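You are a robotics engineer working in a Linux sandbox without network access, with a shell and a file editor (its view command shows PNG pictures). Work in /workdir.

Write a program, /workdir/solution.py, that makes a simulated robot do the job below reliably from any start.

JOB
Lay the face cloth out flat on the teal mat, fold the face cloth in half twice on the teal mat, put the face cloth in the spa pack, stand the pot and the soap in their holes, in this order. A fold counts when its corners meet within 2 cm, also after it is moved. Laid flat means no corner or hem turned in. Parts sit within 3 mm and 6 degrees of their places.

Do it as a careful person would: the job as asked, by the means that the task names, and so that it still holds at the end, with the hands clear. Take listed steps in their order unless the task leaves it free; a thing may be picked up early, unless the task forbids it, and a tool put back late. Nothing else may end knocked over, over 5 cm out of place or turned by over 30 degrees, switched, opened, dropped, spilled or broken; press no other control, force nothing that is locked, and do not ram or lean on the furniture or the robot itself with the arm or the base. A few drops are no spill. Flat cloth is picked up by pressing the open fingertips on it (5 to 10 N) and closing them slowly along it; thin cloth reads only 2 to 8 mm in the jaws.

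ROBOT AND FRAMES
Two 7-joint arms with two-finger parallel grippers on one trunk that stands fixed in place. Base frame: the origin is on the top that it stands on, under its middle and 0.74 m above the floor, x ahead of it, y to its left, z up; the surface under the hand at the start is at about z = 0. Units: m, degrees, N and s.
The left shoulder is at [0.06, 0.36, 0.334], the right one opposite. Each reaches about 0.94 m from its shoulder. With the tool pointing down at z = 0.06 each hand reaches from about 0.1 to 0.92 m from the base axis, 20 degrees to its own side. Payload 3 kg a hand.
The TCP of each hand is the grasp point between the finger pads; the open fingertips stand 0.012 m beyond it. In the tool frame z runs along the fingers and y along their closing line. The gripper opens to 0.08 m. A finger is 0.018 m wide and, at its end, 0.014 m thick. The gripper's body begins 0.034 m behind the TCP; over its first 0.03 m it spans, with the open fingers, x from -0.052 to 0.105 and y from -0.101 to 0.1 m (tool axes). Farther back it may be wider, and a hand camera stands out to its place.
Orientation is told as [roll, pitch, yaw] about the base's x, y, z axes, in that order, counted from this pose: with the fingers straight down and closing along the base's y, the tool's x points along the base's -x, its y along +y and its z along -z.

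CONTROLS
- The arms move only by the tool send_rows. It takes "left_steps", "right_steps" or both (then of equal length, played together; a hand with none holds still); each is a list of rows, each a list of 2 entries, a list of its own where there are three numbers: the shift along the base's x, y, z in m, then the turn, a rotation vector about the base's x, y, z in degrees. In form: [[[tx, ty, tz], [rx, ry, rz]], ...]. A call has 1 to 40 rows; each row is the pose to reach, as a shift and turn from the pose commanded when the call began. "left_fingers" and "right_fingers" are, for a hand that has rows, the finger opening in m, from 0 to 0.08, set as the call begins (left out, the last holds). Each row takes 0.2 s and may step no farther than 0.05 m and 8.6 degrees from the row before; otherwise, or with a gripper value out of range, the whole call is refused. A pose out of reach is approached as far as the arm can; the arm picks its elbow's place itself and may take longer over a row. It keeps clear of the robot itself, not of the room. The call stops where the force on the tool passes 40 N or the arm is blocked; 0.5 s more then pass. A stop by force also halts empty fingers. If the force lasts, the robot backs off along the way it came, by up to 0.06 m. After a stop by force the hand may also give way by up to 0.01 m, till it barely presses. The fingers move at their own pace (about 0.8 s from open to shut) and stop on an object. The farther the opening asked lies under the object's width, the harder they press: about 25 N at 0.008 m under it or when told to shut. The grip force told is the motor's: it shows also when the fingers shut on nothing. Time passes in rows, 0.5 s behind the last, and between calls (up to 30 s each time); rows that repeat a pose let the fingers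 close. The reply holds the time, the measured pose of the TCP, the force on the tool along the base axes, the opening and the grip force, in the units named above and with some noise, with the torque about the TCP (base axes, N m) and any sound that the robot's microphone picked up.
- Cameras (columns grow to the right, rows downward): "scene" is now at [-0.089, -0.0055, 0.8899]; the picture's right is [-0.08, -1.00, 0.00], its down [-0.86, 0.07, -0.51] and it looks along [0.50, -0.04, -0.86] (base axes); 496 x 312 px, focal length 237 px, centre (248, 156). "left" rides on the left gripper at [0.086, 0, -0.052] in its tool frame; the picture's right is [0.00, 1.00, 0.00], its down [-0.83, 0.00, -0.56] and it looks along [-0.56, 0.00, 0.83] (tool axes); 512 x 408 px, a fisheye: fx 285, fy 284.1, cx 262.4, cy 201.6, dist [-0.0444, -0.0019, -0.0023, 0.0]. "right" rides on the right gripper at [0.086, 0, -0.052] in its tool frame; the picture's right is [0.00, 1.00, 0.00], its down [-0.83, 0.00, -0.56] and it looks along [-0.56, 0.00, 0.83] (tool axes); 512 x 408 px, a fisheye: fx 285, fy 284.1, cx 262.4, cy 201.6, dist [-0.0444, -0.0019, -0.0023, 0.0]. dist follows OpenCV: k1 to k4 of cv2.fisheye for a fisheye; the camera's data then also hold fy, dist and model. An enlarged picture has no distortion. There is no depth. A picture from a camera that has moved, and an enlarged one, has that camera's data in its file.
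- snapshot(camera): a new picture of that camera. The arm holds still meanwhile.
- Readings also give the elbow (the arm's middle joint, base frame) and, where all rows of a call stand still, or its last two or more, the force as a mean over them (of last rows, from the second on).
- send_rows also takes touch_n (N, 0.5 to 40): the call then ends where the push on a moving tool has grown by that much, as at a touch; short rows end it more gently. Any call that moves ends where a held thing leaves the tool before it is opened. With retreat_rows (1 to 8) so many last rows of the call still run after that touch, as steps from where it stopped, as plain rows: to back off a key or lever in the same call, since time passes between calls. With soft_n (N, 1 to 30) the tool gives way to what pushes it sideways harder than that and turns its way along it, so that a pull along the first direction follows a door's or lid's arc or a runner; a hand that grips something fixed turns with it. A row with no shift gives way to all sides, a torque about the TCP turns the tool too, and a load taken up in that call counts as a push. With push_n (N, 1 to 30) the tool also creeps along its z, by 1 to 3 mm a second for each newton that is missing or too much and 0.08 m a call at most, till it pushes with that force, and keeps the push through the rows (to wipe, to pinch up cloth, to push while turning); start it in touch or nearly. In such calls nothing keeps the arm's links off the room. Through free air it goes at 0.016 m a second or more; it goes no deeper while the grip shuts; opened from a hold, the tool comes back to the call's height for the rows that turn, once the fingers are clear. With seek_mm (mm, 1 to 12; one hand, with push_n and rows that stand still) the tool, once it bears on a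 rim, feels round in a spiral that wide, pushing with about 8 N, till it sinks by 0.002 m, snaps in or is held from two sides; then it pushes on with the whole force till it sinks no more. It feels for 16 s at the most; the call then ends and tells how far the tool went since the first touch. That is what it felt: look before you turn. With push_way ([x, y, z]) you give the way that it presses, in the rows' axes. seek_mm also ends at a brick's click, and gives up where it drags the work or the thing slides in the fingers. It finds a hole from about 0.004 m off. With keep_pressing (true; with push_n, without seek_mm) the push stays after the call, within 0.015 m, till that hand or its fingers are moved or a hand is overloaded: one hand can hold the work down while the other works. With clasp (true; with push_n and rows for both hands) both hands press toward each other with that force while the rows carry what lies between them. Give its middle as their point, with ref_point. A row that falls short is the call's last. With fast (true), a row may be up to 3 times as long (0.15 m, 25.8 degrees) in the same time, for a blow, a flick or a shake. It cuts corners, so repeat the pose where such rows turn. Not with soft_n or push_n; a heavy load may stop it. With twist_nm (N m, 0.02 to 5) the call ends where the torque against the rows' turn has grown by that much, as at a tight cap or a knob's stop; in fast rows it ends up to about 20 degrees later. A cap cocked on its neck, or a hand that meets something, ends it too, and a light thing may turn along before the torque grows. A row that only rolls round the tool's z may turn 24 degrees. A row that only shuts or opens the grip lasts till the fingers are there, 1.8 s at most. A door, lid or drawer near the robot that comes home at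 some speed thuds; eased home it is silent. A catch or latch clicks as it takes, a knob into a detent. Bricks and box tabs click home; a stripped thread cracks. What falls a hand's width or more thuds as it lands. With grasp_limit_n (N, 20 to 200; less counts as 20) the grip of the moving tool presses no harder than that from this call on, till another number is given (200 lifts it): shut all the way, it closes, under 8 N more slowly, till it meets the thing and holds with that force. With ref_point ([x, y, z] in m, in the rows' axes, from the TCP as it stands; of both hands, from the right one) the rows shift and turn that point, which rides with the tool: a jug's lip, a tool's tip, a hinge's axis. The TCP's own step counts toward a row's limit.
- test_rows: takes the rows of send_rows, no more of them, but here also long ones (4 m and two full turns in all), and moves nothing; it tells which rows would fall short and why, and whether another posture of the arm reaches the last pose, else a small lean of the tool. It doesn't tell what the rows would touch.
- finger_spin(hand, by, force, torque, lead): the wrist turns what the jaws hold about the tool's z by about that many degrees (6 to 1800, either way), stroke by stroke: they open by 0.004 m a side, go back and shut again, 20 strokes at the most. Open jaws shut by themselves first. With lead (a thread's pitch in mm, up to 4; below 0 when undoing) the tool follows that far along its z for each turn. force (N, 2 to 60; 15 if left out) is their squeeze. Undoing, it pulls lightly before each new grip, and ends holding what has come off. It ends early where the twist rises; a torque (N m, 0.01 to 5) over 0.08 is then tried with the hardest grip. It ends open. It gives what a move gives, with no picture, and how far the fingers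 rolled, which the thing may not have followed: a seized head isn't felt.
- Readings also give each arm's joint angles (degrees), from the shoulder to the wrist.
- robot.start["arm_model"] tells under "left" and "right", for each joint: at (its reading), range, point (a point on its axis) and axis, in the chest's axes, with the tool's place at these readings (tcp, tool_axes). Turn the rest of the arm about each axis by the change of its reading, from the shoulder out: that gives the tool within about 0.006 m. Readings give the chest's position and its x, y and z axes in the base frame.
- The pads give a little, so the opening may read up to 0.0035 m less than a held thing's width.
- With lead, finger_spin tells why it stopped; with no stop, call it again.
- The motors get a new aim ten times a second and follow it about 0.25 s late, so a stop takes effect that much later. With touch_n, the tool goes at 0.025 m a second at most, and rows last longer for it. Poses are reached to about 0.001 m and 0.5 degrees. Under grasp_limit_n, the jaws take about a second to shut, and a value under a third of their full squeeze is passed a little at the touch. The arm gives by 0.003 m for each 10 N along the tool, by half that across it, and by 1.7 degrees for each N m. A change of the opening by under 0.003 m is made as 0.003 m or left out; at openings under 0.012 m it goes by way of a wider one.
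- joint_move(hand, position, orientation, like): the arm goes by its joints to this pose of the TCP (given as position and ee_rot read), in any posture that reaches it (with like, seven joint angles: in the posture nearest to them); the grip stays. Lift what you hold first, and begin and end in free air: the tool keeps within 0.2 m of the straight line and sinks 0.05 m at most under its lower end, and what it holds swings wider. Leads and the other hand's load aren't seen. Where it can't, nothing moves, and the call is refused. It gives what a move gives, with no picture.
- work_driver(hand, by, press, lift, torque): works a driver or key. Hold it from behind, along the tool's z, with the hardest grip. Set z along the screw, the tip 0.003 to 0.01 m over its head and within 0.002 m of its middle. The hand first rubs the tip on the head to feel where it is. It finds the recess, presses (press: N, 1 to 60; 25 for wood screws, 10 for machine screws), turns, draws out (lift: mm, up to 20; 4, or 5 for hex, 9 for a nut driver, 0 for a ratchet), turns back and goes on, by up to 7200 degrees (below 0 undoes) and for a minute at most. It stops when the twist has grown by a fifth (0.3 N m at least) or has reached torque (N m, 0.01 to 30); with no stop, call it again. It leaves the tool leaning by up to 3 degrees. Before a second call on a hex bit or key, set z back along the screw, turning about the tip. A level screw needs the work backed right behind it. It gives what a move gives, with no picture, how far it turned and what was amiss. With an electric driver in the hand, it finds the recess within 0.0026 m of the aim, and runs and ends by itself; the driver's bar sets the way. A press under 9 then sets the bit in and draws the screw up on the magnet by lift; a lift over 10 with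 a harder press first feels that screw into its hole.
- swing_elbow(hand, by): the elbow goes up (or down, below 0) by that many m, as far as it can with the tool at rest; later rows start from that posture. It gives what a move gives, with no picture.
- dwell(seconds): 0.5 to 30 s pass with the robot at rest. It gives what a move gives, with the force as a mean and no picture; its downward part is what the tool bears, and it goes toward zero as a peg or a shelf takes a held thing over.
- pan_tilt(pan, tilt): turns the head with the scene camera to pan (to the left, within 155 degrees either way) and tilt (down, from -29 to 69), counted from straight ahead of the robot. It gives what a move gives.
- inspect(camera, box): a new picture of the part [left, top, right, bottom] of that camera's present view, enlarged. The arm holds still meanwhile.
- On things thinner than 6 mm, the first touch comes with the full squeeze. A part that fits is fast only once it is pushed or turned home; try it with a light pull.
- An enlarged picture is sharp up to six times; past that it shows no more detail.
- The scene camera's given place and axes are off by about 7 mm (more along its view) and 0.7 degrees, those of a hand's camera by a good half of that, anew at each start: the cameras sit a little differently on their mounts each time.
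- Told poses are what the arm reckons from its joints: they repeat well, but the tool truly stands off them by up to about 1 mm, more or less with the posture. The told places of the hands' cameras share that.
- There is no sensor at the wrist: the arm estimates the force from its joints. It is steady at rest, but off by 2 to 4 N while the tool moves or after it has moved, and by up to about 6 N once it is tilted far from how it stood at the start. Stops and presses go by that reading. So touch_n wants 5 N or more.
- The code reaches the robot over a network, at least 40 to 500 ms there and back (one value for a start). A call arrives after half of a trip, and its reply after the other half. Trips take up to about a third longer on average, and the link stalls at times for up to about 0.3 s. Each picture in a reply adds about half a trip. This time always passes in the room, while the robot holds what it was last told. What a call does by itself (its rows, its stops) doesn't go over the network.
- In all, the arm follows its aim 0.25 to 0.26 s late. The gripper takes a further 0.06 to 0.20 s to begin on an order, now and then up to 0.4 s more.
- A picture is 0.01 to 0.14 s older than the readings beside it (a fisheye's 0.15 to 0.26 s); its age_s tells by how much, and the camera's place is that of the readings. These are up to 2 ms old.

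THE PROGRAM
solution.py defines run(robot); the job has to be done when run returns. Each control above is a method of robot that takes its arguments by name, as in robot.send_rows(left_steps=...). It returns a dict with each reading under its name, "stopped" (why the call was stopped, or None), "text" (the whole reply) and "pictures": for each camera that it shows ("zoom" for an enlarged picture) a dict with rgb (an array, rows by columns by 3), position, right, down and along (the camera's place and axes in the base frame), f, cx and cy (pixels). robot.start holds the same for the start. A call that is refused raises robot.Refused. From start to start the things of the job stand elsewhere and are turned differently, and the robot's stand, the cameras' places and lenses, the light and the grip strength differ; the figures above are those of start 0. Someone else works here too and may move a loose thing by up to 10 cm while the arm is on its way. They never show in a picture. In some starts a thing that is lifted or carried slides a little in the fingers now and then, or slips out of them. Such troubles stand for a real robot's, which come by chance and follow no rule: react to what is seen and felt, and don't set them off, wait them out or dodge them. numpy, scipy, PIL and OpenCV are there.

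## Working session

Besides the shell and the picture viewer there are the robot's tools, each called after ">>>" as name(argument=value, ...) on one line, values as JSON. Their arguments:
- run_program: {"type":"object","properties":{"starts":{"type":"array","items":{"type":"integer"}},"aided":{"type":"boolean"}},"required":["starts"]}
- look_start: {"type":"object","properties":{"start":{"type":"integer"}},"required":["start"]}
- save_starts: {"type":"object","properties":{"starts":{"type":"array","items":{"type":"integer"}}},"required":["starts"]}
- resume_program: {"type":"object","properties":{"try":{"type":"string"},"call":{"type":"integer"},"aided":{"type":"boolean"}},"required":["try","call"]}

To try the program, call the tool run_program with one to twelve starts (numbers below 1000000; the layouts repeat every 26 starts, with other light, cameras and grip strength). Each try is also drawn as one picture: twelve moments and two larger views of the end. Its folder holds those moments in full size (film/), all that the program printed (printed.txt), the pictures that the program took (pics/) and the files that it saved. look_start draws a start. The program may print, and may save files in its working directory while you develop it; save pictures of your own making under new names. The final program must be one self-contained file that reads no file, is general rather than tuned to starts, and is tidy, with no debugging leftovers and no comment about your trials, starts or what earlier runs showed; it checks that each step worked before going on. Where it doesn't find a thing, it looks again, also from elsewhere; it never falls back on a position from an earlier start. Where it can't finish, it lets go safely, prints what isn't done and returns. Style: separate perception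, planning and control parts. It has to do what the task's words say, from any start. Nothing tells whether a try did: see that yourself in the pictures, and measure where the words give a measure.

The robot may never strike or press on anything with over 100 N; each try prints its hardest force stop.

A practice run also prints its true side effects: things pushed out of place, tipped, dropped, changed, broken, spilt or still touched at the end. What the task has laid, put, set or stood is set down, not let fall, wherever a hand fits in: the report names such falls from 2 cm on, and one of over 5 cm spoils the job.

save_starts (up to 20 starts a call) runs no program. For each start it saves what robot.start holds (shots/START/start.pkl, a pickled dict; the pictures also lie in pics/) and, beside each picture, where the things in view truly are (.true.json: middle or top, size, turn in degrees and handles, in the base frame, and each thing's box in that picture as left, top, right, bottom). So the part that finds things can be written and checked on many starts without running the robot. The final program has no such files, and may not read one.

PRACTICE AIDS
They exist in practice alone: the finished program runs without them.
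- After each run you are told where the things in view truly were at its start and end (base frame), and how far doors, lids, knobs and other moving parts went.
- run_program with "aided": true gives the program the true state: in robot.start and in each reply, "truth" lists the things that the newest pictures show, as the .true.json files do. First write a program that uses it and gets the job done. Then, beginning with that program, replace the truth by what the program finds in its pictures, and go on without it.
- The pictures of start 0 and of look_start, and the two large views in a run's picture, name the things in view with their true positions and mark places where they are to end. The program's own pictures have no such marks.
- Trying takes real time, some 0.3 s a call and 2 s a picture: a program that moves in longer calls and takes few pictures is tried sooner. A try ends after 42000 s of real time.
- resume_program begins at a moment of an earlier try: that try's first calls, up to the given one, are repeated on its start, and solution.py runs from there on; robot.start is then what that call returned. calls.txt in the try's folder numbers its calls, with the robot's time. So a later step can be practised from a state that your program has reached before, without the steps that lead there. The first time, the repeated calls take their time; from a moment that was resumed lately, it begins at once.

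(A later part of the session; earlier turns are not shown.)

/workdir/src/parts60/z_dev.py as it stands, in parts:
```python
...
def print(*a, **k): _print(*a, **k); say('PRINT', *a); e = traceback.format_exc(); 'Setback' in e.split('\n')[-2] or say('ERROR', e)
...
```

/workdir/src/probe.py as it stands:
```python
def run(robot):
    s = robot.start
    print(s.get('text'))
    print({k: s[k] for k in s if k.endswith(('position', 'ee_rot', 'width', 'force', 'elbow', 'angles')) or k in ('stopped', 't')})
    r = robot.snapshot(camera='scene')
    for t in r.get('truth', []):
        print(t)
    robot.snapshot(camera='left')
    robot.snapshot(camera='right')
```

View /tmp/m.png

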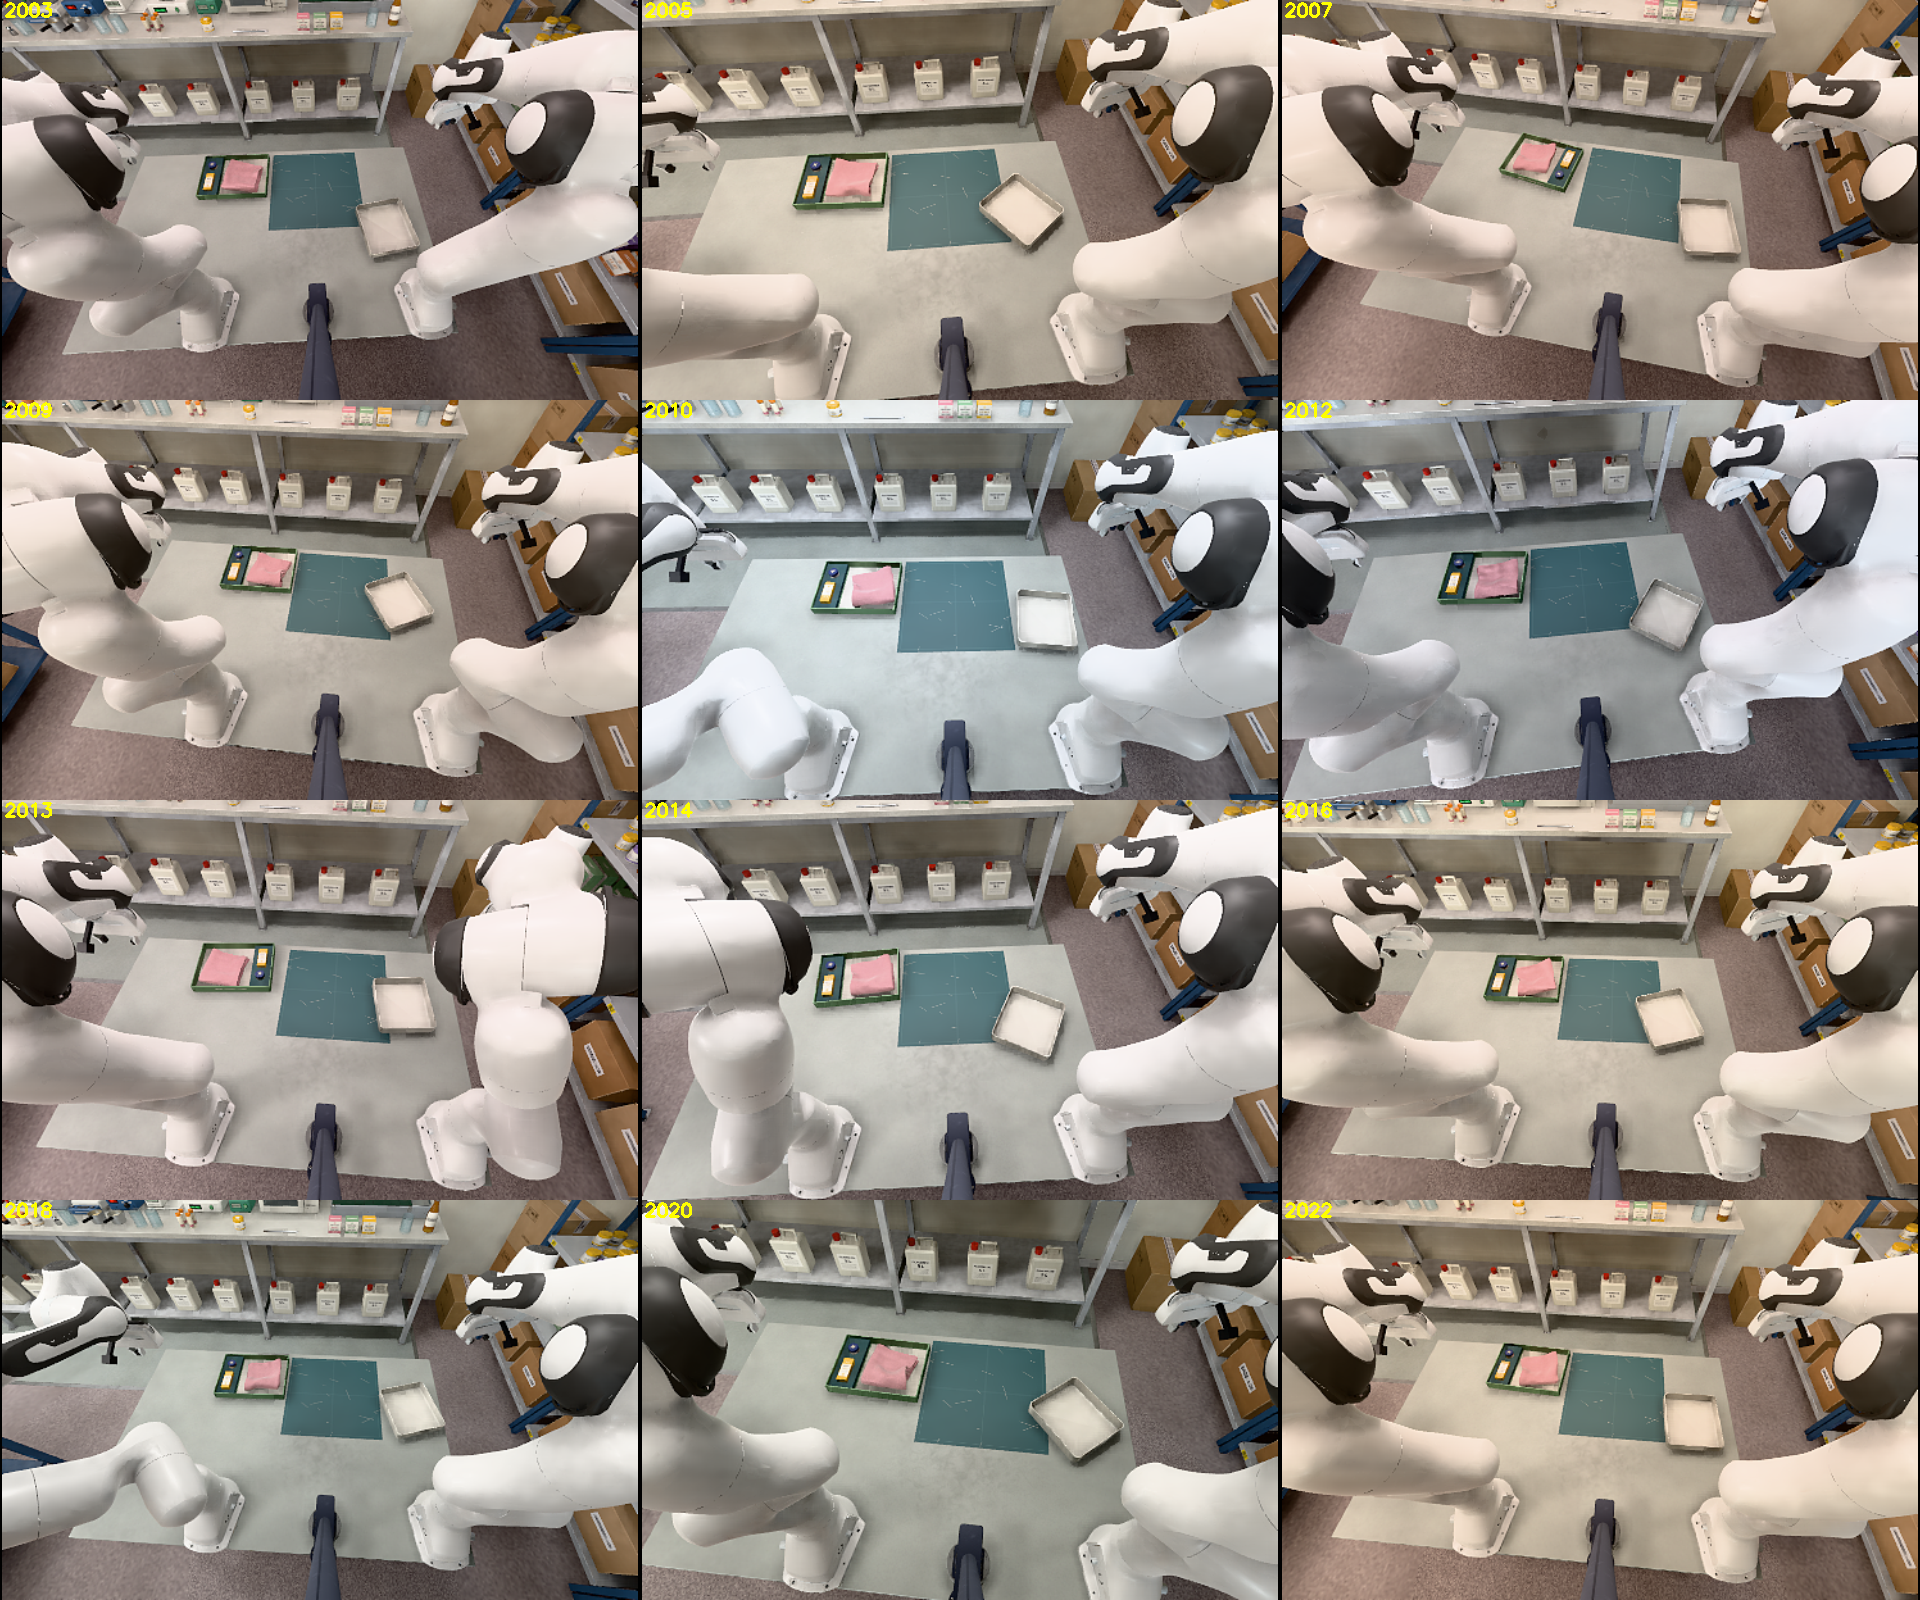

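```bash
cd /workdir; md5sum solution.py; cat > tools/seq.py <<'EOF'
import sys
L=[l.split() for l in open(sys.argv[1]+'/calls.txt')]
L=[l for l in L if l and l[0].isdigit()]
a,b=int(sys.argv[2]),int(sys.argv[3]); t=0; out=[]
for l in L:
    n,tt,c=int(l[0]),float(l[1]),l[3]
    if a<=n<=b: out.append({'send_rows':'%d:%.1f'%(n,tt-t),'dwell':'','snapshot':'[P%d@%.0f]'%(n,tt),'inspect':'z','test_rows':'t','joint_move':'<<JM%d>>'%n}.get(c,c))
    t=tt
print(' '.join(o for o in out if o))
EOF
head -3 runs/060_start2022/calls.txt; for s in 2022 2007; do echo "== $s"; python3 tools/seq.py runs/060_start$s 0 300; done; for s in 2005 2014; do echo "== $s";  python3 tools/seq.py runs/060_start$s 0 90; done; cat src/parts/z_dev.py | head -70
```

```text
d4525fd0505d032218fb835e9b8a4497  solution.py
1 0.4 s snapshot
2 2.5 s send_rows
3 4.0 s dwell
== 2022
[P1@0] 2:2.1 [P4@5] [P5@5] 6:4.1 [P8@11] [P9@12] 10:3.5 [P12@18] [P13@18] [P14@20] 15:5.2 16:6.1 [P18@33] [P19@34] 20:2.9 21:3.5 [P23@43] 24:3.9 25:5.6 26:3.3 27:1.8 28:5.3 29:3.6 [P31@68] 32:3.8 t 34:5.2 [P36@80] 37:1.7 38:3.2 39:1.6 40:2.1 t 42:2.3 43:5.4 [P45@99] 46:1.9 47:3.0 48:1.8 49:2.8 50:1.8 51:4.0 52:2.5 53:1.4 54:3.9 55:1.8 56:3.0 [P58@129] [P59@129] t 61:3.0 62:3.0 63:1.6 64:6.1 65:1.3 66:1.5 67:3.7 68:1.3 69:3.8 70:1.6 71:3.2 [P73@163] [P74@164] 75:3.8 76:3.3 77:1.7 78:2.9 79:4.2 80:4.0 81:1.7 82:1.6 83:2.5 [P85@191] [P86@192] 87:4.4 88:3.7 89:3.4 90:1.7 91:2.6 92:4.4 93:1.9 94:6.1 [P96@223] 97:3.5 [P99@228] z 101:1.8 [P103@233] z 105:1.7 [P107@237] z 109:2.3 [P111@242] z 113:3.8 [P115@249] 116:5.8 [P118@257] 119:6.4 120:3.0 121:1.7 122:3.5 123:4.8 124:6.0 125:1.3 126:6.9 127:1.5 128:4.3 [P130@298] 131:6.0 [P133@306] 134:3.7 [P136@312] z 138:2.5 [P140@318] z 142:1.7 [P144@322] z 146:2.8 [P148@328] z 150:3.8 [P152@334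] [P153@335] 154:2.5 [P156@340] 157:2.1 [P159@344] [P160@345] 161:3.0 [P163@350] 164:2.7 [P166@355] 167:3.4 [P169@360] t 171:2.6 [P173@365] 174:2.2 [P176@370] 177:2.6 178:2.4 [P180@377] 181:6.4 [P183@386] 184:1.7 185:2.1 186:1.8 187:1.5 188:2.0 [P190@397] 191:2.2 192:2.5 193:1.4 194:4.4 [P196@409] 197:3.2 [P199@414] 200:2.7 [P202@419] 203:3.0 [P205@424] t 207:4.2 [P209@431] 210:2.3 [P212@436] 213:3.4 214:2.7 [P216@444] 217:4.9 [P219@451] 220:1.8 221:2.0 222:6.4 223:1.6 224:2.6 225:1.6 226:2.2 227:1.5 228:2.0 [P230@474] 231:2.1 232:2.5 233:1.4 234:2.6
== 2007
[P1@0] 2:2.6 [P4@4] [P5@4] 6:4.2 [P8@9] [P9@10] 10:2.9 [P12@14] [P13@14] [P14@14] 15:4.6 16:5.7 [P18@26] [P19@26] 20:2.9 21:3.1 [P23@33] 24:3.2 t 26:5.3 [P28@43] 29:1.8 30:2.8 31:1.1 32:2.3 t 34:2.1 35:4.8 [P37@59] 38:1.3 39:2.5 40:1.2 41:2.4 42:1.3 43:3.8 44:1.8 45:1.2 46:3.6 47:1.2 48:1.8 [P50@82] [P51@82] t 53:1.9 54:2.9 55:1.3 56:1.9 57:3.6 58:0.8 59:3.4 60:1.2 61:2.0 [P63@103] [P64@103] 65:2.3 66:2.9 67:1.1 68:2.3 69:3.1 70:3.6 71:1.2 72:1.2 73:2.0 [P75@124] [P76@124] 77:3.8 78:3.4 79:2.9 80:1.7 81:2.2 82:3.8 83:1.4 84:5.8 [P86@151] 87:3.5 88:1.2 89:4.4 90:0.8 91:3.4 [P93@165] 94:2.7 [P96@169] z 98:1.1 [P100@171] z 102:1.0 [P104@174] z 106:1.4 [P108@176] z 110:3.2 [P112@181] 113:5.2 [P115@187] 116:5.7 117:2.7 118:1.1 119:2.4 120:4.8 121:5.6 122:0.8 123:2.5 124:1.0 125:4.0 [P127@219] 128:5.2 [P130@226] 131:2.9 [P133@230] z 135:1.1 [P137@232] z 139:1.8 [P141@235] z 143:2.3 [P145@239] z 147:3.3 [P149@243] [P150@244] 151:2.8 [P153@248] 154:1.5 [P156@250] [P157@250] 158:1.8 [P160@254] 161:1.6 [P163@256] 164:3.0 [P166@261] t 168:1.2 [P170@263] 171:1.5 [P173@266] 174:2.0 175:2.0 [P177@271] 178:2.0 [P180@274] 181:1.1 182:1.9 183:1.4 184:1.0 185:1.6 [P187@282] 188:1.5 189:1.8 190:1.0 191:4.0 [P193@292] 194:2.1 [P196@295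] 197:1.3 [P199@298] 200:2.8 [P202@302] t 204:3.4 [P206@306] 207:4.1 [P209@312] 210:2.0 211:2.0 [P213@317] 214:3.0 215:1.6 <<JM216>> 217:2.7 [P219@328] 220:2.6 [P222@332] 223:1.3 [P225@335] 226:2.2 [P228@338] 229:6.0 [P231@345] 232:1.3 [P234@348] 235:2.7 [P237@352] t 239:2.5 [P241@356] 242:1.6 [P244@358] 245:2.0 246:2.0 [P248@364] 249:3.8 [P251@368] 252:1.8 253:1.4 254:2.6 255:1.0 256:2.1 257:1.3 258:1.4 259:1.0 260:1.6 [P262@384] 263:1.4 264:1.9 265:1.0 266:2.9
== 2005
[P1@0] 2:2.5 [P4@4] [P5@4] 6:3.5 [P8@9] [P9@9] 10:3.0 [P12@13] [P13@14] [P14@14] 15:4.7 16:6.3 [P18@26] [P19@27] 20:2.4 21:3.0 [P23@33] 24:3.2 25:4.6 26:2.2 27:2.2 28:5.2 29:3.0 [P31@55] 32:3.2 t 34:5.2 [P36@65] 37:1.1 38:2.8 39:1.2 40:1.7 t 42:3.0 43:5.9 [P45@82] 46:1.4 47:3.4 48:1.2 49:1.6 50:1.2 51:4.7 52:1.8 53:1.2 54:3.5 55:1.6 56:2.6 [P58@107] [P59@107] t 61:2.8 62:2.9 63:1.3 64:4.2 65:3.4 66:0.8 67:4.2 68:1.5 69:2.2 [P71@133] [P72@133] 73:2.4 74:2.6 75:1.3 76:2.6 77:3.1 78:3.9 79:1.2 80:1.2 81:2.8 [P83@155] [P84@155] 85:3.9 86:3.5 87:3.0 88:1.2 89:2.6 90:3.8
== 2014
[P1@0] 2:1.8 [P4@3] [P5@3] 6:3.5 [P8@8] [P9@8] 10:2.8 [P12@12] [P13@12] [P14@12] 15:4.7 16:5.6 [P18@24] [P19@24] 20:3.3 21:3.0 [P23@32] 24:3.2 25:5.1 26:2.9 27:2.3 28:5.0 29:3.0 [P31@54] 32:3.2 t 34:4.6 [P36@64] 37:1.0 38:2.8 39:1.2 40:2.0 t 42:1.8 43:4.0 [P45@78] 46:1.2 47:2.8 48:1.2 49:5.6 50:0.8 51:1.0 52:1.2 53:4.0 54:1.7 55:1.2 56:3.5 57:2.0 58:1.9 [P60@107] [P61@107] t 63:2.2 64:2.5 65:1.3 66:5.7 67:0.8 68:1.0 69:3.4 70:0.8 71:3.4 72:1.2 73:2.8 [P75@134] [P76@134] 77:3.0 78:2.9 79:1.2 80:5.6 81:0.8 82:1.0 83:3.5 84:3.6 85:1.4 86:1.2 87:2.8 [P89@162] [P90@162]


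# ---- development wrapper (not part of the program) ----
import os, pickle, re, time, traceback
DEV = dict(n=0, rec=[], tag='', truth={}, log=open('log.txt', 'w'), arms=None, start=int(re.findall(r'start(\d+)', os.getcwd())[-1]))
def say(*a):
    t = DEV['arms'].state['t'] if DEV['arms'] else 0
    DEV['log'].write(f"{DEV['n']:4d} {t:6.1f} " + ' '.join(str(x) for x in a) + '\n'); DEV['log'].flush()
def mm(v): return np.round(np.asarray(v, float) * 1000).astype(int).tolist()
def true(name, key='centre'): return next((t for t in DEV['truth'] if t['name'] == name and key in t), None)
def cloth_truth():
    t = true('face cloth')
    if not t: return ''
    c = np.array(t['own_corners']); xy = c[:, :2]
    far = max(length(a - b) for a in xy for b in xy)
    if t['lies_open'] > 0.65: d = 'sides %s mid %s' % (mm([length(xy[i] - xy[i - 1]) for i in range(4)]), mm(xy.mean(0)))
    elif far > 0.1: d = 'c0-c3 %s c1-c2 %s' % (mm(c[0] - c[3]), mm(c[1] - c[2]))
    else: d = 'x %s y %s z %s SPREAD %d' % (mm(xy[:, 0] - xy[:, 0].mean()), mm(xy[:, 1] - xy[:, 1].mean()), mm(c[:, 2]), round(far * 1000))
    return 'TRUE open %.2f top %d %s' % (t['lies_open'], t['top_z'] * 1000, d)
_call = Arms.call
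def call(self, control, **kw):
    DEV['arms'] = self; DEV['n'] += 1
    r = _call(self, control, **kw)
    if r.get('pictures'):
        DEV['truth'] = r.get('truth') or []
        cam = kw.get('camera')
        DEV['rec'].append(dict(n=DEV['n'], t=self.state['t'], control=control, camera=cam, tag=DEV['tag'], truth=DEV['truth'], width=self.width('left'),
                               pose=self.pose(cam) if cam in HANDS else None))
    for l in r['text'].split('\n'):
        if l and not l.startswith(('t:', 'left_', 'right_', 'left j', 'right j', 'chest', 'head', 'truth', 'stops so far', 'every row')) and 'changed by as much' not in l and control not in ('snapshot', 'inspect'):
            say('   TXT', control, l[:170])
    return r
Arms.call = call
_init = Setback.__init__
_print = print
def print(*a, **k): _print(*a, **k); say('PRINT', *a); e = traceback.format_exc(); 'Setback' in e.split('\n')[-2] or say('ERROR', e)
def _sinit(self, *a): _init(self, *a); say('SETBACK', *a)
Setback.__init__ = _sinit
def dump():
    pickle.dump(dict(rec=DEV['rec'], notes=DEV.get('notes', []), cams={k: (c.cast, c.mount) for k, c in DEV['arms'].cameras.items()}), open('rec.pkl', 'wb'))
def wrap(cls, name, after=None, tag=False):
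    f = getattr(cls, name)
    def g(self, *a, **k):
        if tag: DEV['tag'] = name; say('>>', name)
        r = f(self, *a, **k)
        if after:
            try: after(self, r, *a, **k)
            except Setback: raise
            except Exception: say('DEVERR', traceback.format_exc())
        return r
    setattr(cls, name, g)
def fr(f): return '%s %.1f z%.1f' % (np.round(f.centre * 1000, 1).tolist(), f.yaw, f.z * 1000)
def tr(name):
    t = true(name); return 'TRUE %s %s tilt %s foot %s' % (mm(t['centre'][:2]), t['yaw'], t['tilt'], t['foot_top_z'][0]) if t else ''
FULL = {'pot': 'night cream pot', 'soap': 'boxed soap'}
def zoom(view, cam, point, half):
    px = view.project(raised(point + box_corners((2 * half, 2 * half)), 0.012)); lo, hi = px.min(0), px.max(0)
    box = [int(max(lo[0], 0)), int(max(lo[1], 0)), int(min(hi[0], 511)), int(min(hi[1], 407))]
    if box[2] - box[0] > 20 and box[3] - box[1] > 20: DEV['arms'].call('inspect', camera=cam, box=box)
def stack_text(s): return 'size %s area %.3f at %s' % (mm(s.outline.size), s.outline.area / 0.09, fr(s.frame))
def after_cloth(self, r, *a):
    o = r[0]
    say('cloth area %.3f' % (o.area / 0.09), 'corners', [(mm(c.point), round(c.angle)) for c in o.corners], 'flat' if flat_corners(o) is not None else '', cloth_truth()); dump()
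def after_square(self, s, guess):
    say('stack', 5 if guess.z else 4, stack_text(s), 'CURLED' if s.is_curled() else '', cloth_truth())
    if true('face cloth'): log_square('pack' if guess.z else 'mat', s.frame, DEV['side'])
    dump()
def after_strip(self, s, *a):
    say('RES fold1', stack_text(s), 'w', mm([s.extent(0, 1, l) + s.extent(0, -1, l) for l in (0.12, -0.12)]), cloth_truth())
    if true('face cloth'): log_strip('final', s.frame, DEV['side'])
```

View /workdir/runs/060_start2022/film.png

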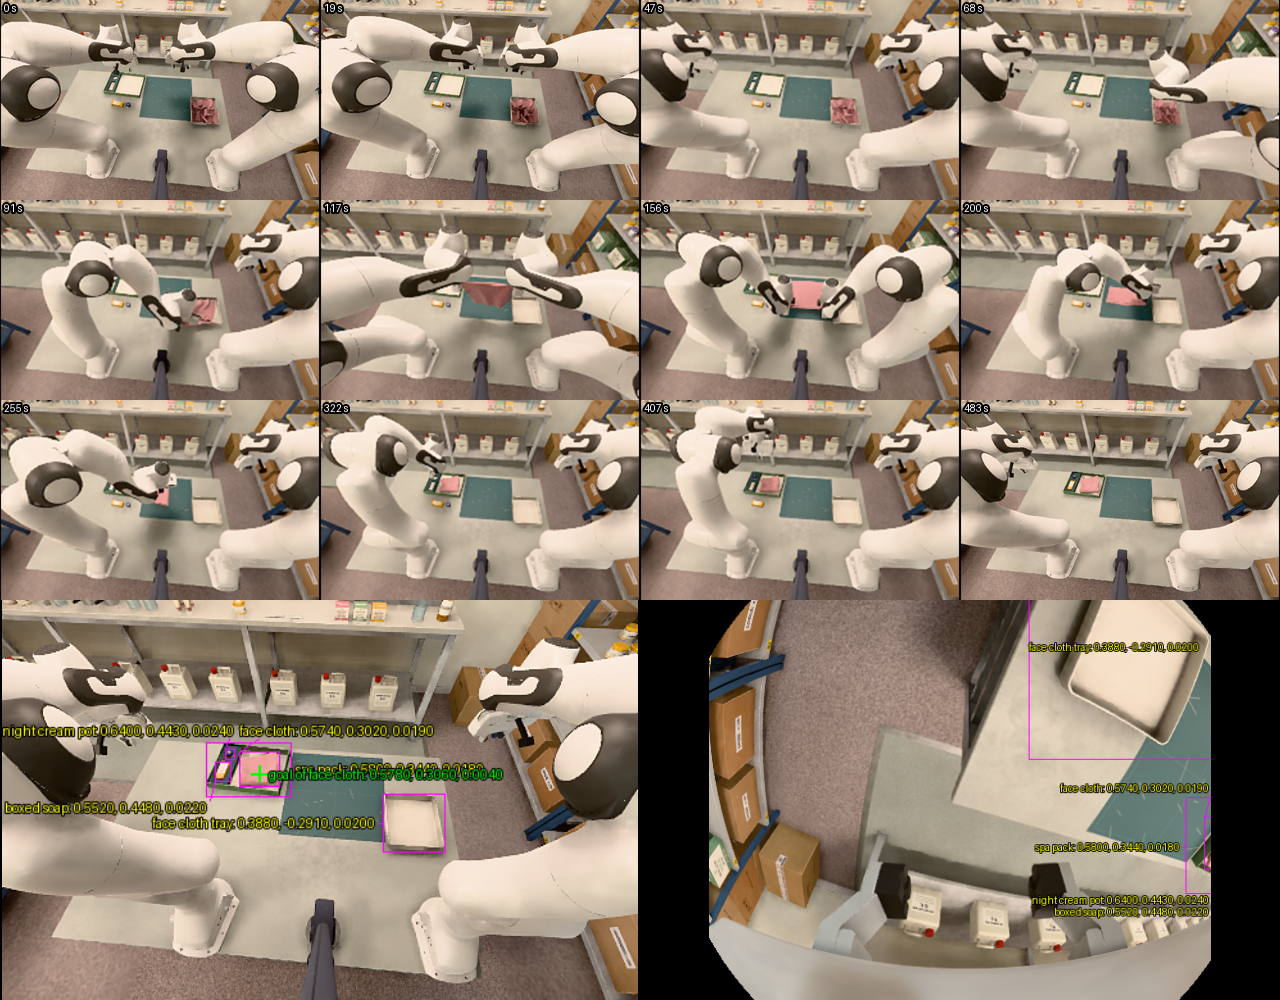

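```bash
cd /workdir; grep -il "force" runs/0[345]*/log.txt | wc -l; grep -i -h "TXT.*\(force\|stopped\)" runs/0[345]*/log.txt | sed 's/^ *[0-9]* *[0-9.]* *//; s/[0-9.]\+/N/g' | cut -c1-150 | sort | uniq -c | sort -rn | head -20; grep -i -B4 -A2 "TXT.*passed 40\|TXT.*over 40\|SETBACK.*force" runs/0[345]*/log.txt | cut -c1-220 | head -80; python3 tools/seq.py runs/060_start2005 640 720;  python3 tools/seq.py runs/060_start2014 380 460; cp src/probe.py solution.py
```

```text
33
     35 TXT send_rows stopped in row N (left hand): the held thing left the tool; the commanded pose is now the measured one
     23 TXT send_rows stopped in row N (left hand): it sank and bears again, or is held from two sides; the commanded pose is now the measured one
     16 TXT send_rows stopped in row N (left hand): the force on the tool passed its limit at N N (the readings are from after the stop); the commanded pose i
      2 TXT send_rows stopped in row N (right hand): the held thing left the tool; the commanded pose is now the measured one
      2 TXT send_rows stopped in row N (left hand): the arm was blocked (arm near the other arm); the commanded pose is now the measured one
runs/037_start190/log.txt- 132  237.3 stack 5 size [160, 153] area 0.239 at [570.7, 299.9] 92.8 z0.0  TRUE open 0.26 top 41 x [0, 3, -9, 5] y [5, -2, 1, -3] z [11, 21, 25, 9] SPREAD 15
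runs/037_start190/log.txt- 132  237.3 LAY pack    top 41 at [76, 66] x [-8, 0, -7, -4] u [5, 0, 3, -9] z [9, 11, 21, 25] S 15
runs/037_start190/log.txt- 148  250.2 GAP 15.4
runs/037_start190/log.txt- 148  250.2 RES ACCEPTED TRUE [565, 345] 88.0 tilt 0 foot 0.0
runs/037_start190/log.txt: 148  250.2 SETBACK forced redo
runs/037_start190/log.txt- 157  263.6 cloth area 0.266 corners [([653, 224], 87), ([638, 381], 86), ([484, 380], 79), ([495, 218], 94)]  TRUE open 0.26 top 41 x [0, 3, -9, 5] y [5, -2, 1, -3] z [11, 21, 25, 9] SPREAD 15
runs/037_start190/log.txt- 157  263.6 >> lay_again
--
runs/037_start192/log.txt- 131  255.7 stack 5 size [159, 151] area 0.241 at [565.6, 294.2] 92.7 z0.0  TRUE open 0.26 top 38 x [0, 5, -9, 3] y [8, -1, -1, -7] z [11, 18, 24, 7] SPREAD 15
runs/037_start192/log.txt- 131  255.7 LAY pack    top 38 at [79, 67] x [-15, 0, -9, -9] u [2, 0, 5, -9] z [7, 11, 18, 24] S 15
runs/037_start192/log.txt- 147  271.3 GAP 14.4
runs/037_start192/log.txt- 147  271.3 RES ACCEPTED TRUE [562, 343] 86.0 tilt 0 foot 0.0
runs/037_start192/log.txt: 147  271.3 SETBACK forced redo
runs/037_start192/log.txt- 156  286.2 cloth area 0.269 corners [([644, 217], 87), ([633, 380], 87), ([480, 374], 81), ([489, 216], 103)]  TRUE open 0.26 top 38 x [0, 5, -9, 3] y [8, -1, -1, -7] z [11, 18, 24, 7] SPREAD 1
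runs/037_start192/log.txt- 156  286.2 >> lay_again
--
runs/037_start194/log.txt- 133  231.6 stack 5 size [160, 149] area 0.240 at [592.0, 296.9] 104.1 z0.0  TRUE open 0.26 top 39 x [-1, 4, -8, 5] y [9, -2, -4, -3] z [11, 18, 26, 7] SPREAD 15
runs/037_start194/log.txt- 133  231.6 LAY pack    top 39 at [81, 70] x [-13, 0, -12, -11] u [3, 0, 2, -10] z [7, 11, 18, 26] S 15
runs/037_start194/log.txt- 149  245.1 GAP 15.5
runs/037_start194/log.txt- 149  245.1 RES ACCEPTED TRUE [582, 338] 94.0 tilt 0 foot 0.0
runs/037_start194/log.txt: 149  245.1 SETBACK forced redo
runs/037_start194/log.txt- 158  257.9 cloth area 0.269 corners [([685, 235], 89), ([640, 398], 92), ([494, 361], 76), ([532, 207], 103)]  TRUE open 0.26 top 39 x [-1, 4, -8, 5] y [9, -2, -4, -3] z [11, 18, 26, 7] SPREAD 
runs/037_start194/log.txt- 158  257.9 >> lay_again
--
runs/038_start208/log.txt- 142  302.6 stack 5 size [158, 156] area 0.243 at [585.8, 197.5] 86.3 z4.0  TRUE open 0.26 top 46 x [3, 4, -9, 3] y [5, -1, -1, -4] z [10, 19, 25, 7] SPREAD 13
runs/038_start208/log.txt- 142  302.6 LAY pack    top 46 at [81, 65] x [-9, 0, -6, -7] u [1, 0, 1, -12] z [7, 10, 19, 25] S 13
runs/038_start208/log.txt- 158  320.9 GAP 13.8 heights [11.2, 21.2]
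runs/038_start208/log.txt- 158  320.9 RES ACCEPTED TRUE [579, 244] 85.0 tilt 0 foot 0.0
runs/038_start208/log.txt: 158  320.9 SETBACK forced redo
runs/038_start208/log.txt- 167  337.9 cloth area 0.268 corners [([661, 117], 87), ([660, 279], 81), ([504, 286], 71), ([497, 127], 93)]  TRUE open 0.26 top 46 x [3, 4, -9, 3] y [5, -1, -1, -4] z [10, 19, 25, 7] SPREAD 13
runs/038_start208/log.txt- 167  337.9 >> lay_again
--
runs/038_start211/log.txt- 147  324.9 stack 5 size [159, 156] area 0.241 at [577.7, 305.8] 105.7 z4.0  TRUE open 0.26 top 46 x [-6, 8, -8, 4] y [4, 2, 2, -8] z [10, 21, 24, 8] SPREAD 16
runs/038_start211/log.txt- 147  324.9 LAY pack    top 46 at [77, 56] x [-14, 0, -6, -1] u [6, 0, 13, -2] z [8, 10, 21, 24] S 16
runs/038_start211/log.txt- 163  342.7 GAP 17.2 heights [9.8, 18.5]
runs/038_start211/log.txt- 163  342.7 RES ACCEPTED TRUE [579, 343] 87.0 tilt 0 foot 0.0
runs/038_start211/log.txt: 163  342.7 SETBACK forced redo
runs/038_start211/log.txt- 172  359.8 cloth area 0.267 corners [([679, 249], 81), ([627, 399], 98), ([480, 367], 72), ([523, 207], 100)]  TRUE open 0.26 top 46 x [-6, 8, -8, 4] y [4, 2, 2, -8] z [10, 21, 24, 8] SPREAD 16
runs/038_start211/log.txt- 172  359.8 >> lay_again
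--
runs/038_start211/log.txt- 366  724.4    TXT send_rows the left tool went since the first touch: [-0.001, -0.0008, -0.0138]
runs/038_start211/log.txt- 366  724.4    TXT send_rows stopped in row 3 (left hand): it sank and bears again, or is held from two sides; the commanded pose is now the measured one
runs/038_start211/log.txt- 367  725.5 felt False 35.1 torque [0.06, 0.27, 0.0]
runs/038_start211/log.txt- 368  726.7    TXT send_rows stopped in row 1 (left hand): the force on the tool passed its limit at 40 N (the readings are from after the stop); the commanded pose is now the measured one
runs/038_start211/log.txt: 368  726.7 SETBACK stopped in row 1 (left hand): the force on the tool passed its limit at 40 N (the readings are from after the stop); the commanded pose is now the measured one
runs/038_start211/log.txt- 371  730.7 pack [578.8, 341.6] 87.5 z0.0 TRUE [579, 343] 87.0 tilt 0 foot 0.0
runs/038_start211/log.txt- 381  743.4 soap [547.7, 446.1] 87.7 z13.5 TRUE [548, 446] 87.0 tilt 0 foot 0.008
--
runs/038_start212/log.txt- 140  267.7 stack 5 size [161, 153] area 0.248 at [580.2, 297.1] 98.7 z4.0  TRUE open 0.27 top 42 x [2, 7, -8, 0] y [8, -3, -5, 1] z [11, 21, 25, 7] SPREAD 16
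runs/038_start212/log.txt- 140  267.7 LAY pack    top 42 at [80, 71] x [-7, 0, -12, -11] u [-3, 0, 3, -12] z [7, 11, 21, 25] S 16
runs/038_start212/log.txt- 156  283.6 GAP 15.8 heights [9.2, 16.0]
runs/038_start212/log.txt- 156  283.6 RES ACCEPTED TRUE [576, 343] 89.0 tilt 0 foot 0.0
runs/038_start212/log.txt: 156  283.6 SETBACK forced redo
runs/038_start212/log.txt- 165  298.4 cloth area 0.275 corners [([671, 227], 84), ([642, 391], 90), ([486, 368], 80), ([511, 215], 102)]  TRUE open 0.27 top 42 x [2, 7, -8, 0] y [8, -3, -5, 1] z [11, 21, 25, 7] SPREAD 16
runs/038_start212/log.txt- 165  298.4 >> lay_again
--
runs/038_start217/log.txt- 135  259.2 stack 5 size [158, 152] area 0.237 at [582.5, 300.0] 103.8 z4.0  TRUE open 0.26 top 42 x [0, 5, -10, 6] y [5, 1, -4, -2] z [11, 19, 26, 8] SPREAD 16
runs/038_start217/log.txt- 135  259.2 LAY pack    top 42 at [78, 63] x [-8, 0, -5, -6] u [4, 0, 4, -12] z [8, 11, 19, 26] S 16
runs/038_start217/log.txt- 151  272.0 GAP 16.8 heights [3.5, 10.5]
runs/038_start217/log.txt- 151  272.0 RES ACCEPTED TRUE [575, 340] 93.0 tilt 0 foot 0.0
runs/038_start217/log.txt: 151  272.0 SETBACK forced redo
runs/038_start217/log.txt- 160  285.4 cloth area 0.263 corners [([678, 243], 86), ([631, 398], 80), ([483, 363], 78), ([520, 213], 101)]  TRUE open 0.26 top 42 x [0, 5, -10, 6] y [5, 1, -4, -2] z [11, 19, 26, 8] SPREAD 1
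runs/038_start217/log.txt- 160  285.4 >> lay_again
--
runs/038_start220/log.txt- 138  266.8 stack 5 size [159, 145] area 0.232 at [575.3, 291.9] 101.7 z4.0  TRUE open 0.25 top 46 x [-1, 5, -4, -1] y [6, -1, -7, 2] z [12, 21, 26, 7] SPREAD 13
runs/038_start220/log.txt- 138  266.8 LAY pack    top 46 at [78, 68] x [-4, 0, -8, -12] u [-1, 0, 4, -6] z [7, 12, 21, 26] S 13
runs/038_start220/log.txt- 154  281.2 GAP 13.1 heights [10.5, 16.8]
runs/038_start220/log.txt- 154  281.2 RES ACCEPTED TRUE [581, 339] 94.0 tilt 0 foot 0.0
runs/038_start220/log.txt: 154  281.2 SETBACK forced redo
runs/038_start220/log.txt- 163  295.7 cloth area 0.260 corners [([667, 224], 85), ([627, 383], 83), ([481, 357], 80), ([513, 206], 97)]  TRUE open 0.25 top 46 x [-1, 5, -4, -1] y [6, -1, -7, 2] z [12, 21, 26, 7] SPREAD 1
runs/038_start220/log.txt- 163  295.7 >> lay_again
--
runs/045_start238/log.txt- 528  896.1 felt False 27.4 torque [-0.05, 0.03, 0.11]
runs/045_start238/log.txt- 531  899.5 held [-0.6  1.9] tcp [377.7, 376.0, 27.4, 2.4] TRUE [378, 377] -88.0 tilt 0 foot 0.0
runs/045_start238/log.txt- 531  899.5 >> insert
runs/045_start238/log.txt- 532  900.9    TXT send_rows stopped in row 1 (left hand): the force on the tool passed its limit at 40 N (the readings are from after the stop); the commanded pose is now the measured one
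runs/045_start238/log.txt: 532  900.9 SETBACK stopped in row 1 (left hand): the force on the tool passed its limit at 40 N (the readings are from after the stop); the commanded pose is now the measured one
runs/045_start238/log.txt- 532  900.9 >> set_on_mat
runs/045_start238/log.txt- 533  904.5 carried l w32.5 g21
--
640:2.4 [P642@1106] 643:1.5 [P645@1109] 646:2.0 647:2.4 [P649@1114] 650:1.7 651:1.5 <<JM652>> 653:2.2 [P655@1125] 656:2.3 [P658@1129] 659:1.7 [P661@1132] 662:2.3 [P664@1135] 665:2.5 [P667@1139] 668:1.4 [P670@1142] 671:2.2 [P673@1145] 674:5.5 [P676@1152] 677:1.3 [P679@1155] 680:2.4 [P682@1158] t 684:2.4 [P686@1162] 687:1.5 [P689@1165] 690:2.0 691:2.5 [P693@1171] 694:2.9 [P696@1175] 697:1.1 698:1.9 699:1.4 700:1.1 701:1.6 [P703@1183] 704:1.7 705:2.0 706:1.0 707:2.3 708:3.9 [P710@1195] 711:3.3 712:5.1 713:2.1 714:2.3 715:4.8 716:3.2 [P718@1217] 719:3.4
[P381@655] 382:2.3 [P384@659] 385:2.8 [P387@663] t 389:2.0 [P391@666] 392:1.7 [P394@669] 395:2.0 396:2.0 [P398@674] 399:5.6 [P401@681] 402:1.0 403:1.7 404:1.4 405:1.0 406:1.8 [P408@689] 409:1.6 410:2.0 411:1.0 412:3.7 [P414@698] 415:2.4 [P417@702] 418:2.1 [P420@705] 421:1.7 [P423@708] t 425:2.0 [P427@712] 428:1.5 [P430@714] 431:2.1 432:2.0 [P434@719] 435:2.9 [P437@724] 438:1.1 439:1.8 440:1.5 441:1.0 442:1.7 [P444@732] 445:1.5 446:2.0 447:0.9 448:2.3 449:3.0 [P451@743] 452:3.9 453:5.8 454:2.0 455:3.0 456:5.5 457:3.2 [P459@767] 460:3.2
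```

>>> resume_program(try="060_start2022", call=222, aided=true)

```text
start 2022: the program ran to its end; ended at 464 s after 3 calls; force stops 0; side effects: spa soap is still touched; picture: runs/061_start2022/film.png
truly, at the start (base frame, m): face cloth middle [0.385, -0.28, 0.018], its own corners [[0.287, -0.368, 0.016], [0.476, -0.368, 0.007], [0.485, -0.216, 0.007], [0.286, -0.19, 0.011]], 40% lying open; teal mat top [0.5, -0.01, 0.0], turned 90.0 degrees; spa pack top [0.581, 0.305, 0.004], turned 87.0 degrees; spa pack middle [0.583, 0.343, 0.018], turned 87.0 degrees; night cream pot middle [0.387, 0.276, 0.016], turned 91.0 degrees; boxed soap middle [0.393, 0.361, 0.014], turned -7.0 degrees; face cloth tray middle [0.386, -0.279, 0.02], turned 90.0 degrees
truly, at the end (base frame, m): face cloth middle [0.576, 0.302, 0.019], its own corners [[0.624, 0.391, 0.008], [0.634, 0.386, 0.019], [0.619, 0.389, 0.022], [0.633, 0.375, 0.007]], 25% lying open; teal mat top [0.5, -0.01, 0.0], turned 90.0 degrees; spa pack top [0.58, 0.306, 0.004], turned 87.0 degrees; spa pack middle [0.582, 0.343, 0.018], turned 87.0 degrees; night cream pot middle [0.641, 0.443, 0.024], turned 91.0 degrees; boxed soap middle [0.551, 0.448, 0.029], turned -94.0 degrees; face cloth tray middle [0.388, -0.291, 0.02], turned 91.0 degrees
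.9]
right_contact_force: [0.1, -0.8, -0.3]
right_mean force: [0.11, -0.79, -0.26]
right_torque: [0.08, -0.08, -0.04]
right_width: 0.0499
right_grip_force: 0.0
right_joint angles: [-10.2, -3.1, -3.0, 128.7, -0.6, 54.5, -32.8]
right_elbow: [0.123, -0.376, 0.6542]
left joints allow a turn about the tool's z of: [240.0, -170.0]
the left tool went since the first touch: [0.0021, -0.0009, -0.0069]
chest position: [0.0, 0.0, 0.3339]
chest axes: [[1.0, 0.0, 0.0], [0.0, 1.0, 0.0], [0.0, 0.0, 1.0]]
head pan, tilt: [4.1, 58.0]
stopped in row 3 (left hand): it sank and bears again, or is held from two sides; the commanded pose is now the measured one
{'stopped': 'stopped in row 3 (left hand): it sank and bears again, or is held from two sides; the commanded pose is now the measured one', 't': 460.9, 'left_position': [0.5525, 0.4477, 0.042], 'left_ee_rot': [-0.5, 3.4, -3.9], 'left_contact_force': [0.8, 0.3, 0.7], 'left_mean force': [0.49, 0.03, 6.89], 'left_width': 0.0326, 'left_grip_force': 18.3, 'left_joint angles': [-0.8, 25.9, -8.2, 133.5, 8.0, 24.5, -19.5], 'left_elbow': [0.2711, 0.3748, 0.583], 'right_position': [0.5592, -0.479, 0.2902], 'right_ee_rot': [-0.2, 0.2, 19.9], 'right_contact_force': [0.1, -0.8, -0.3], 'right_mean force': [0.11, -0.79, -0.26], 'right_width': 0.0499, 'right_grip_force': 0.0, 'right_joint angles': [-10.2, -3.1, -3.0, 128.7, -0.6, 54.5, -32.8], 'right_elbow': [0.123, -0.376, 0.6542], 'chest position': [0.0, 0.0, 0.3339]}
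{'name': 'face cloth', 'centre': [0.576, 0.302, 0.019], 'corners': [[0.527, 0.217, 0.024], [0.663, 0.249, 0.038], [0.634, 0.386, 0.019], [0.496, 0.368, 0.02]], 'top_z': 0.047, 'own_corners': [[0.624, 0.391, 0.008], [0.634, 0.386, 0.019], [0.619, 0.389, 0.022], [0.633, 0.375, 0.007]], 'lies_open': 0.25}
{'name': 'teal mat', 'top': [0.5, -0.01, 0.0], 'size': [0.39, 0.39], 'yaw': 90.0}
{'name': 'spa pack', 'top': [0.58, 0.306, 0.004], 'size': [0.204, 0.206], 'yaw': 87.0}
{'name': 'spa pack', 'centre': [0.582, 0.343, 0.018], 'size': [0.29, 0.216, 0.035], 'yaw': 87.0, 'tilt': 0, 'foot_top_z': [0.0, 0.035]}
{'name': 'night cream pot', 'centre': [0.641, 0.443, 0.024], 'size': [0.035, 0.035, 0.032], 'yaw': 91.0, 'tilt': 0, 'foot_top_z': [0.008, 0.04]}
{'name': 'boxed soap', 'centre': [0.551, 0.448, 0.029], 'size': [0.033, 0.085, 0.027], 'yaw': -94.0, 'tilt': 10, 'foot_top_z': [0.008, 0.049]}
{'name': 'face cloth tray', 'centre': [0.388, -0.291, 0.02], 'size': [0.19, 0.21, 0.04], 'yaw': 91.0, 'tilt': 0, 'foot_top_z': [0.0, 0.04]}
```

```bash
cd /workdir; cp src/final_c.py solution.py; md5sum solution.py
```

```text
d4525fd0505d032218fb835e9b8a4497  solution.py
```

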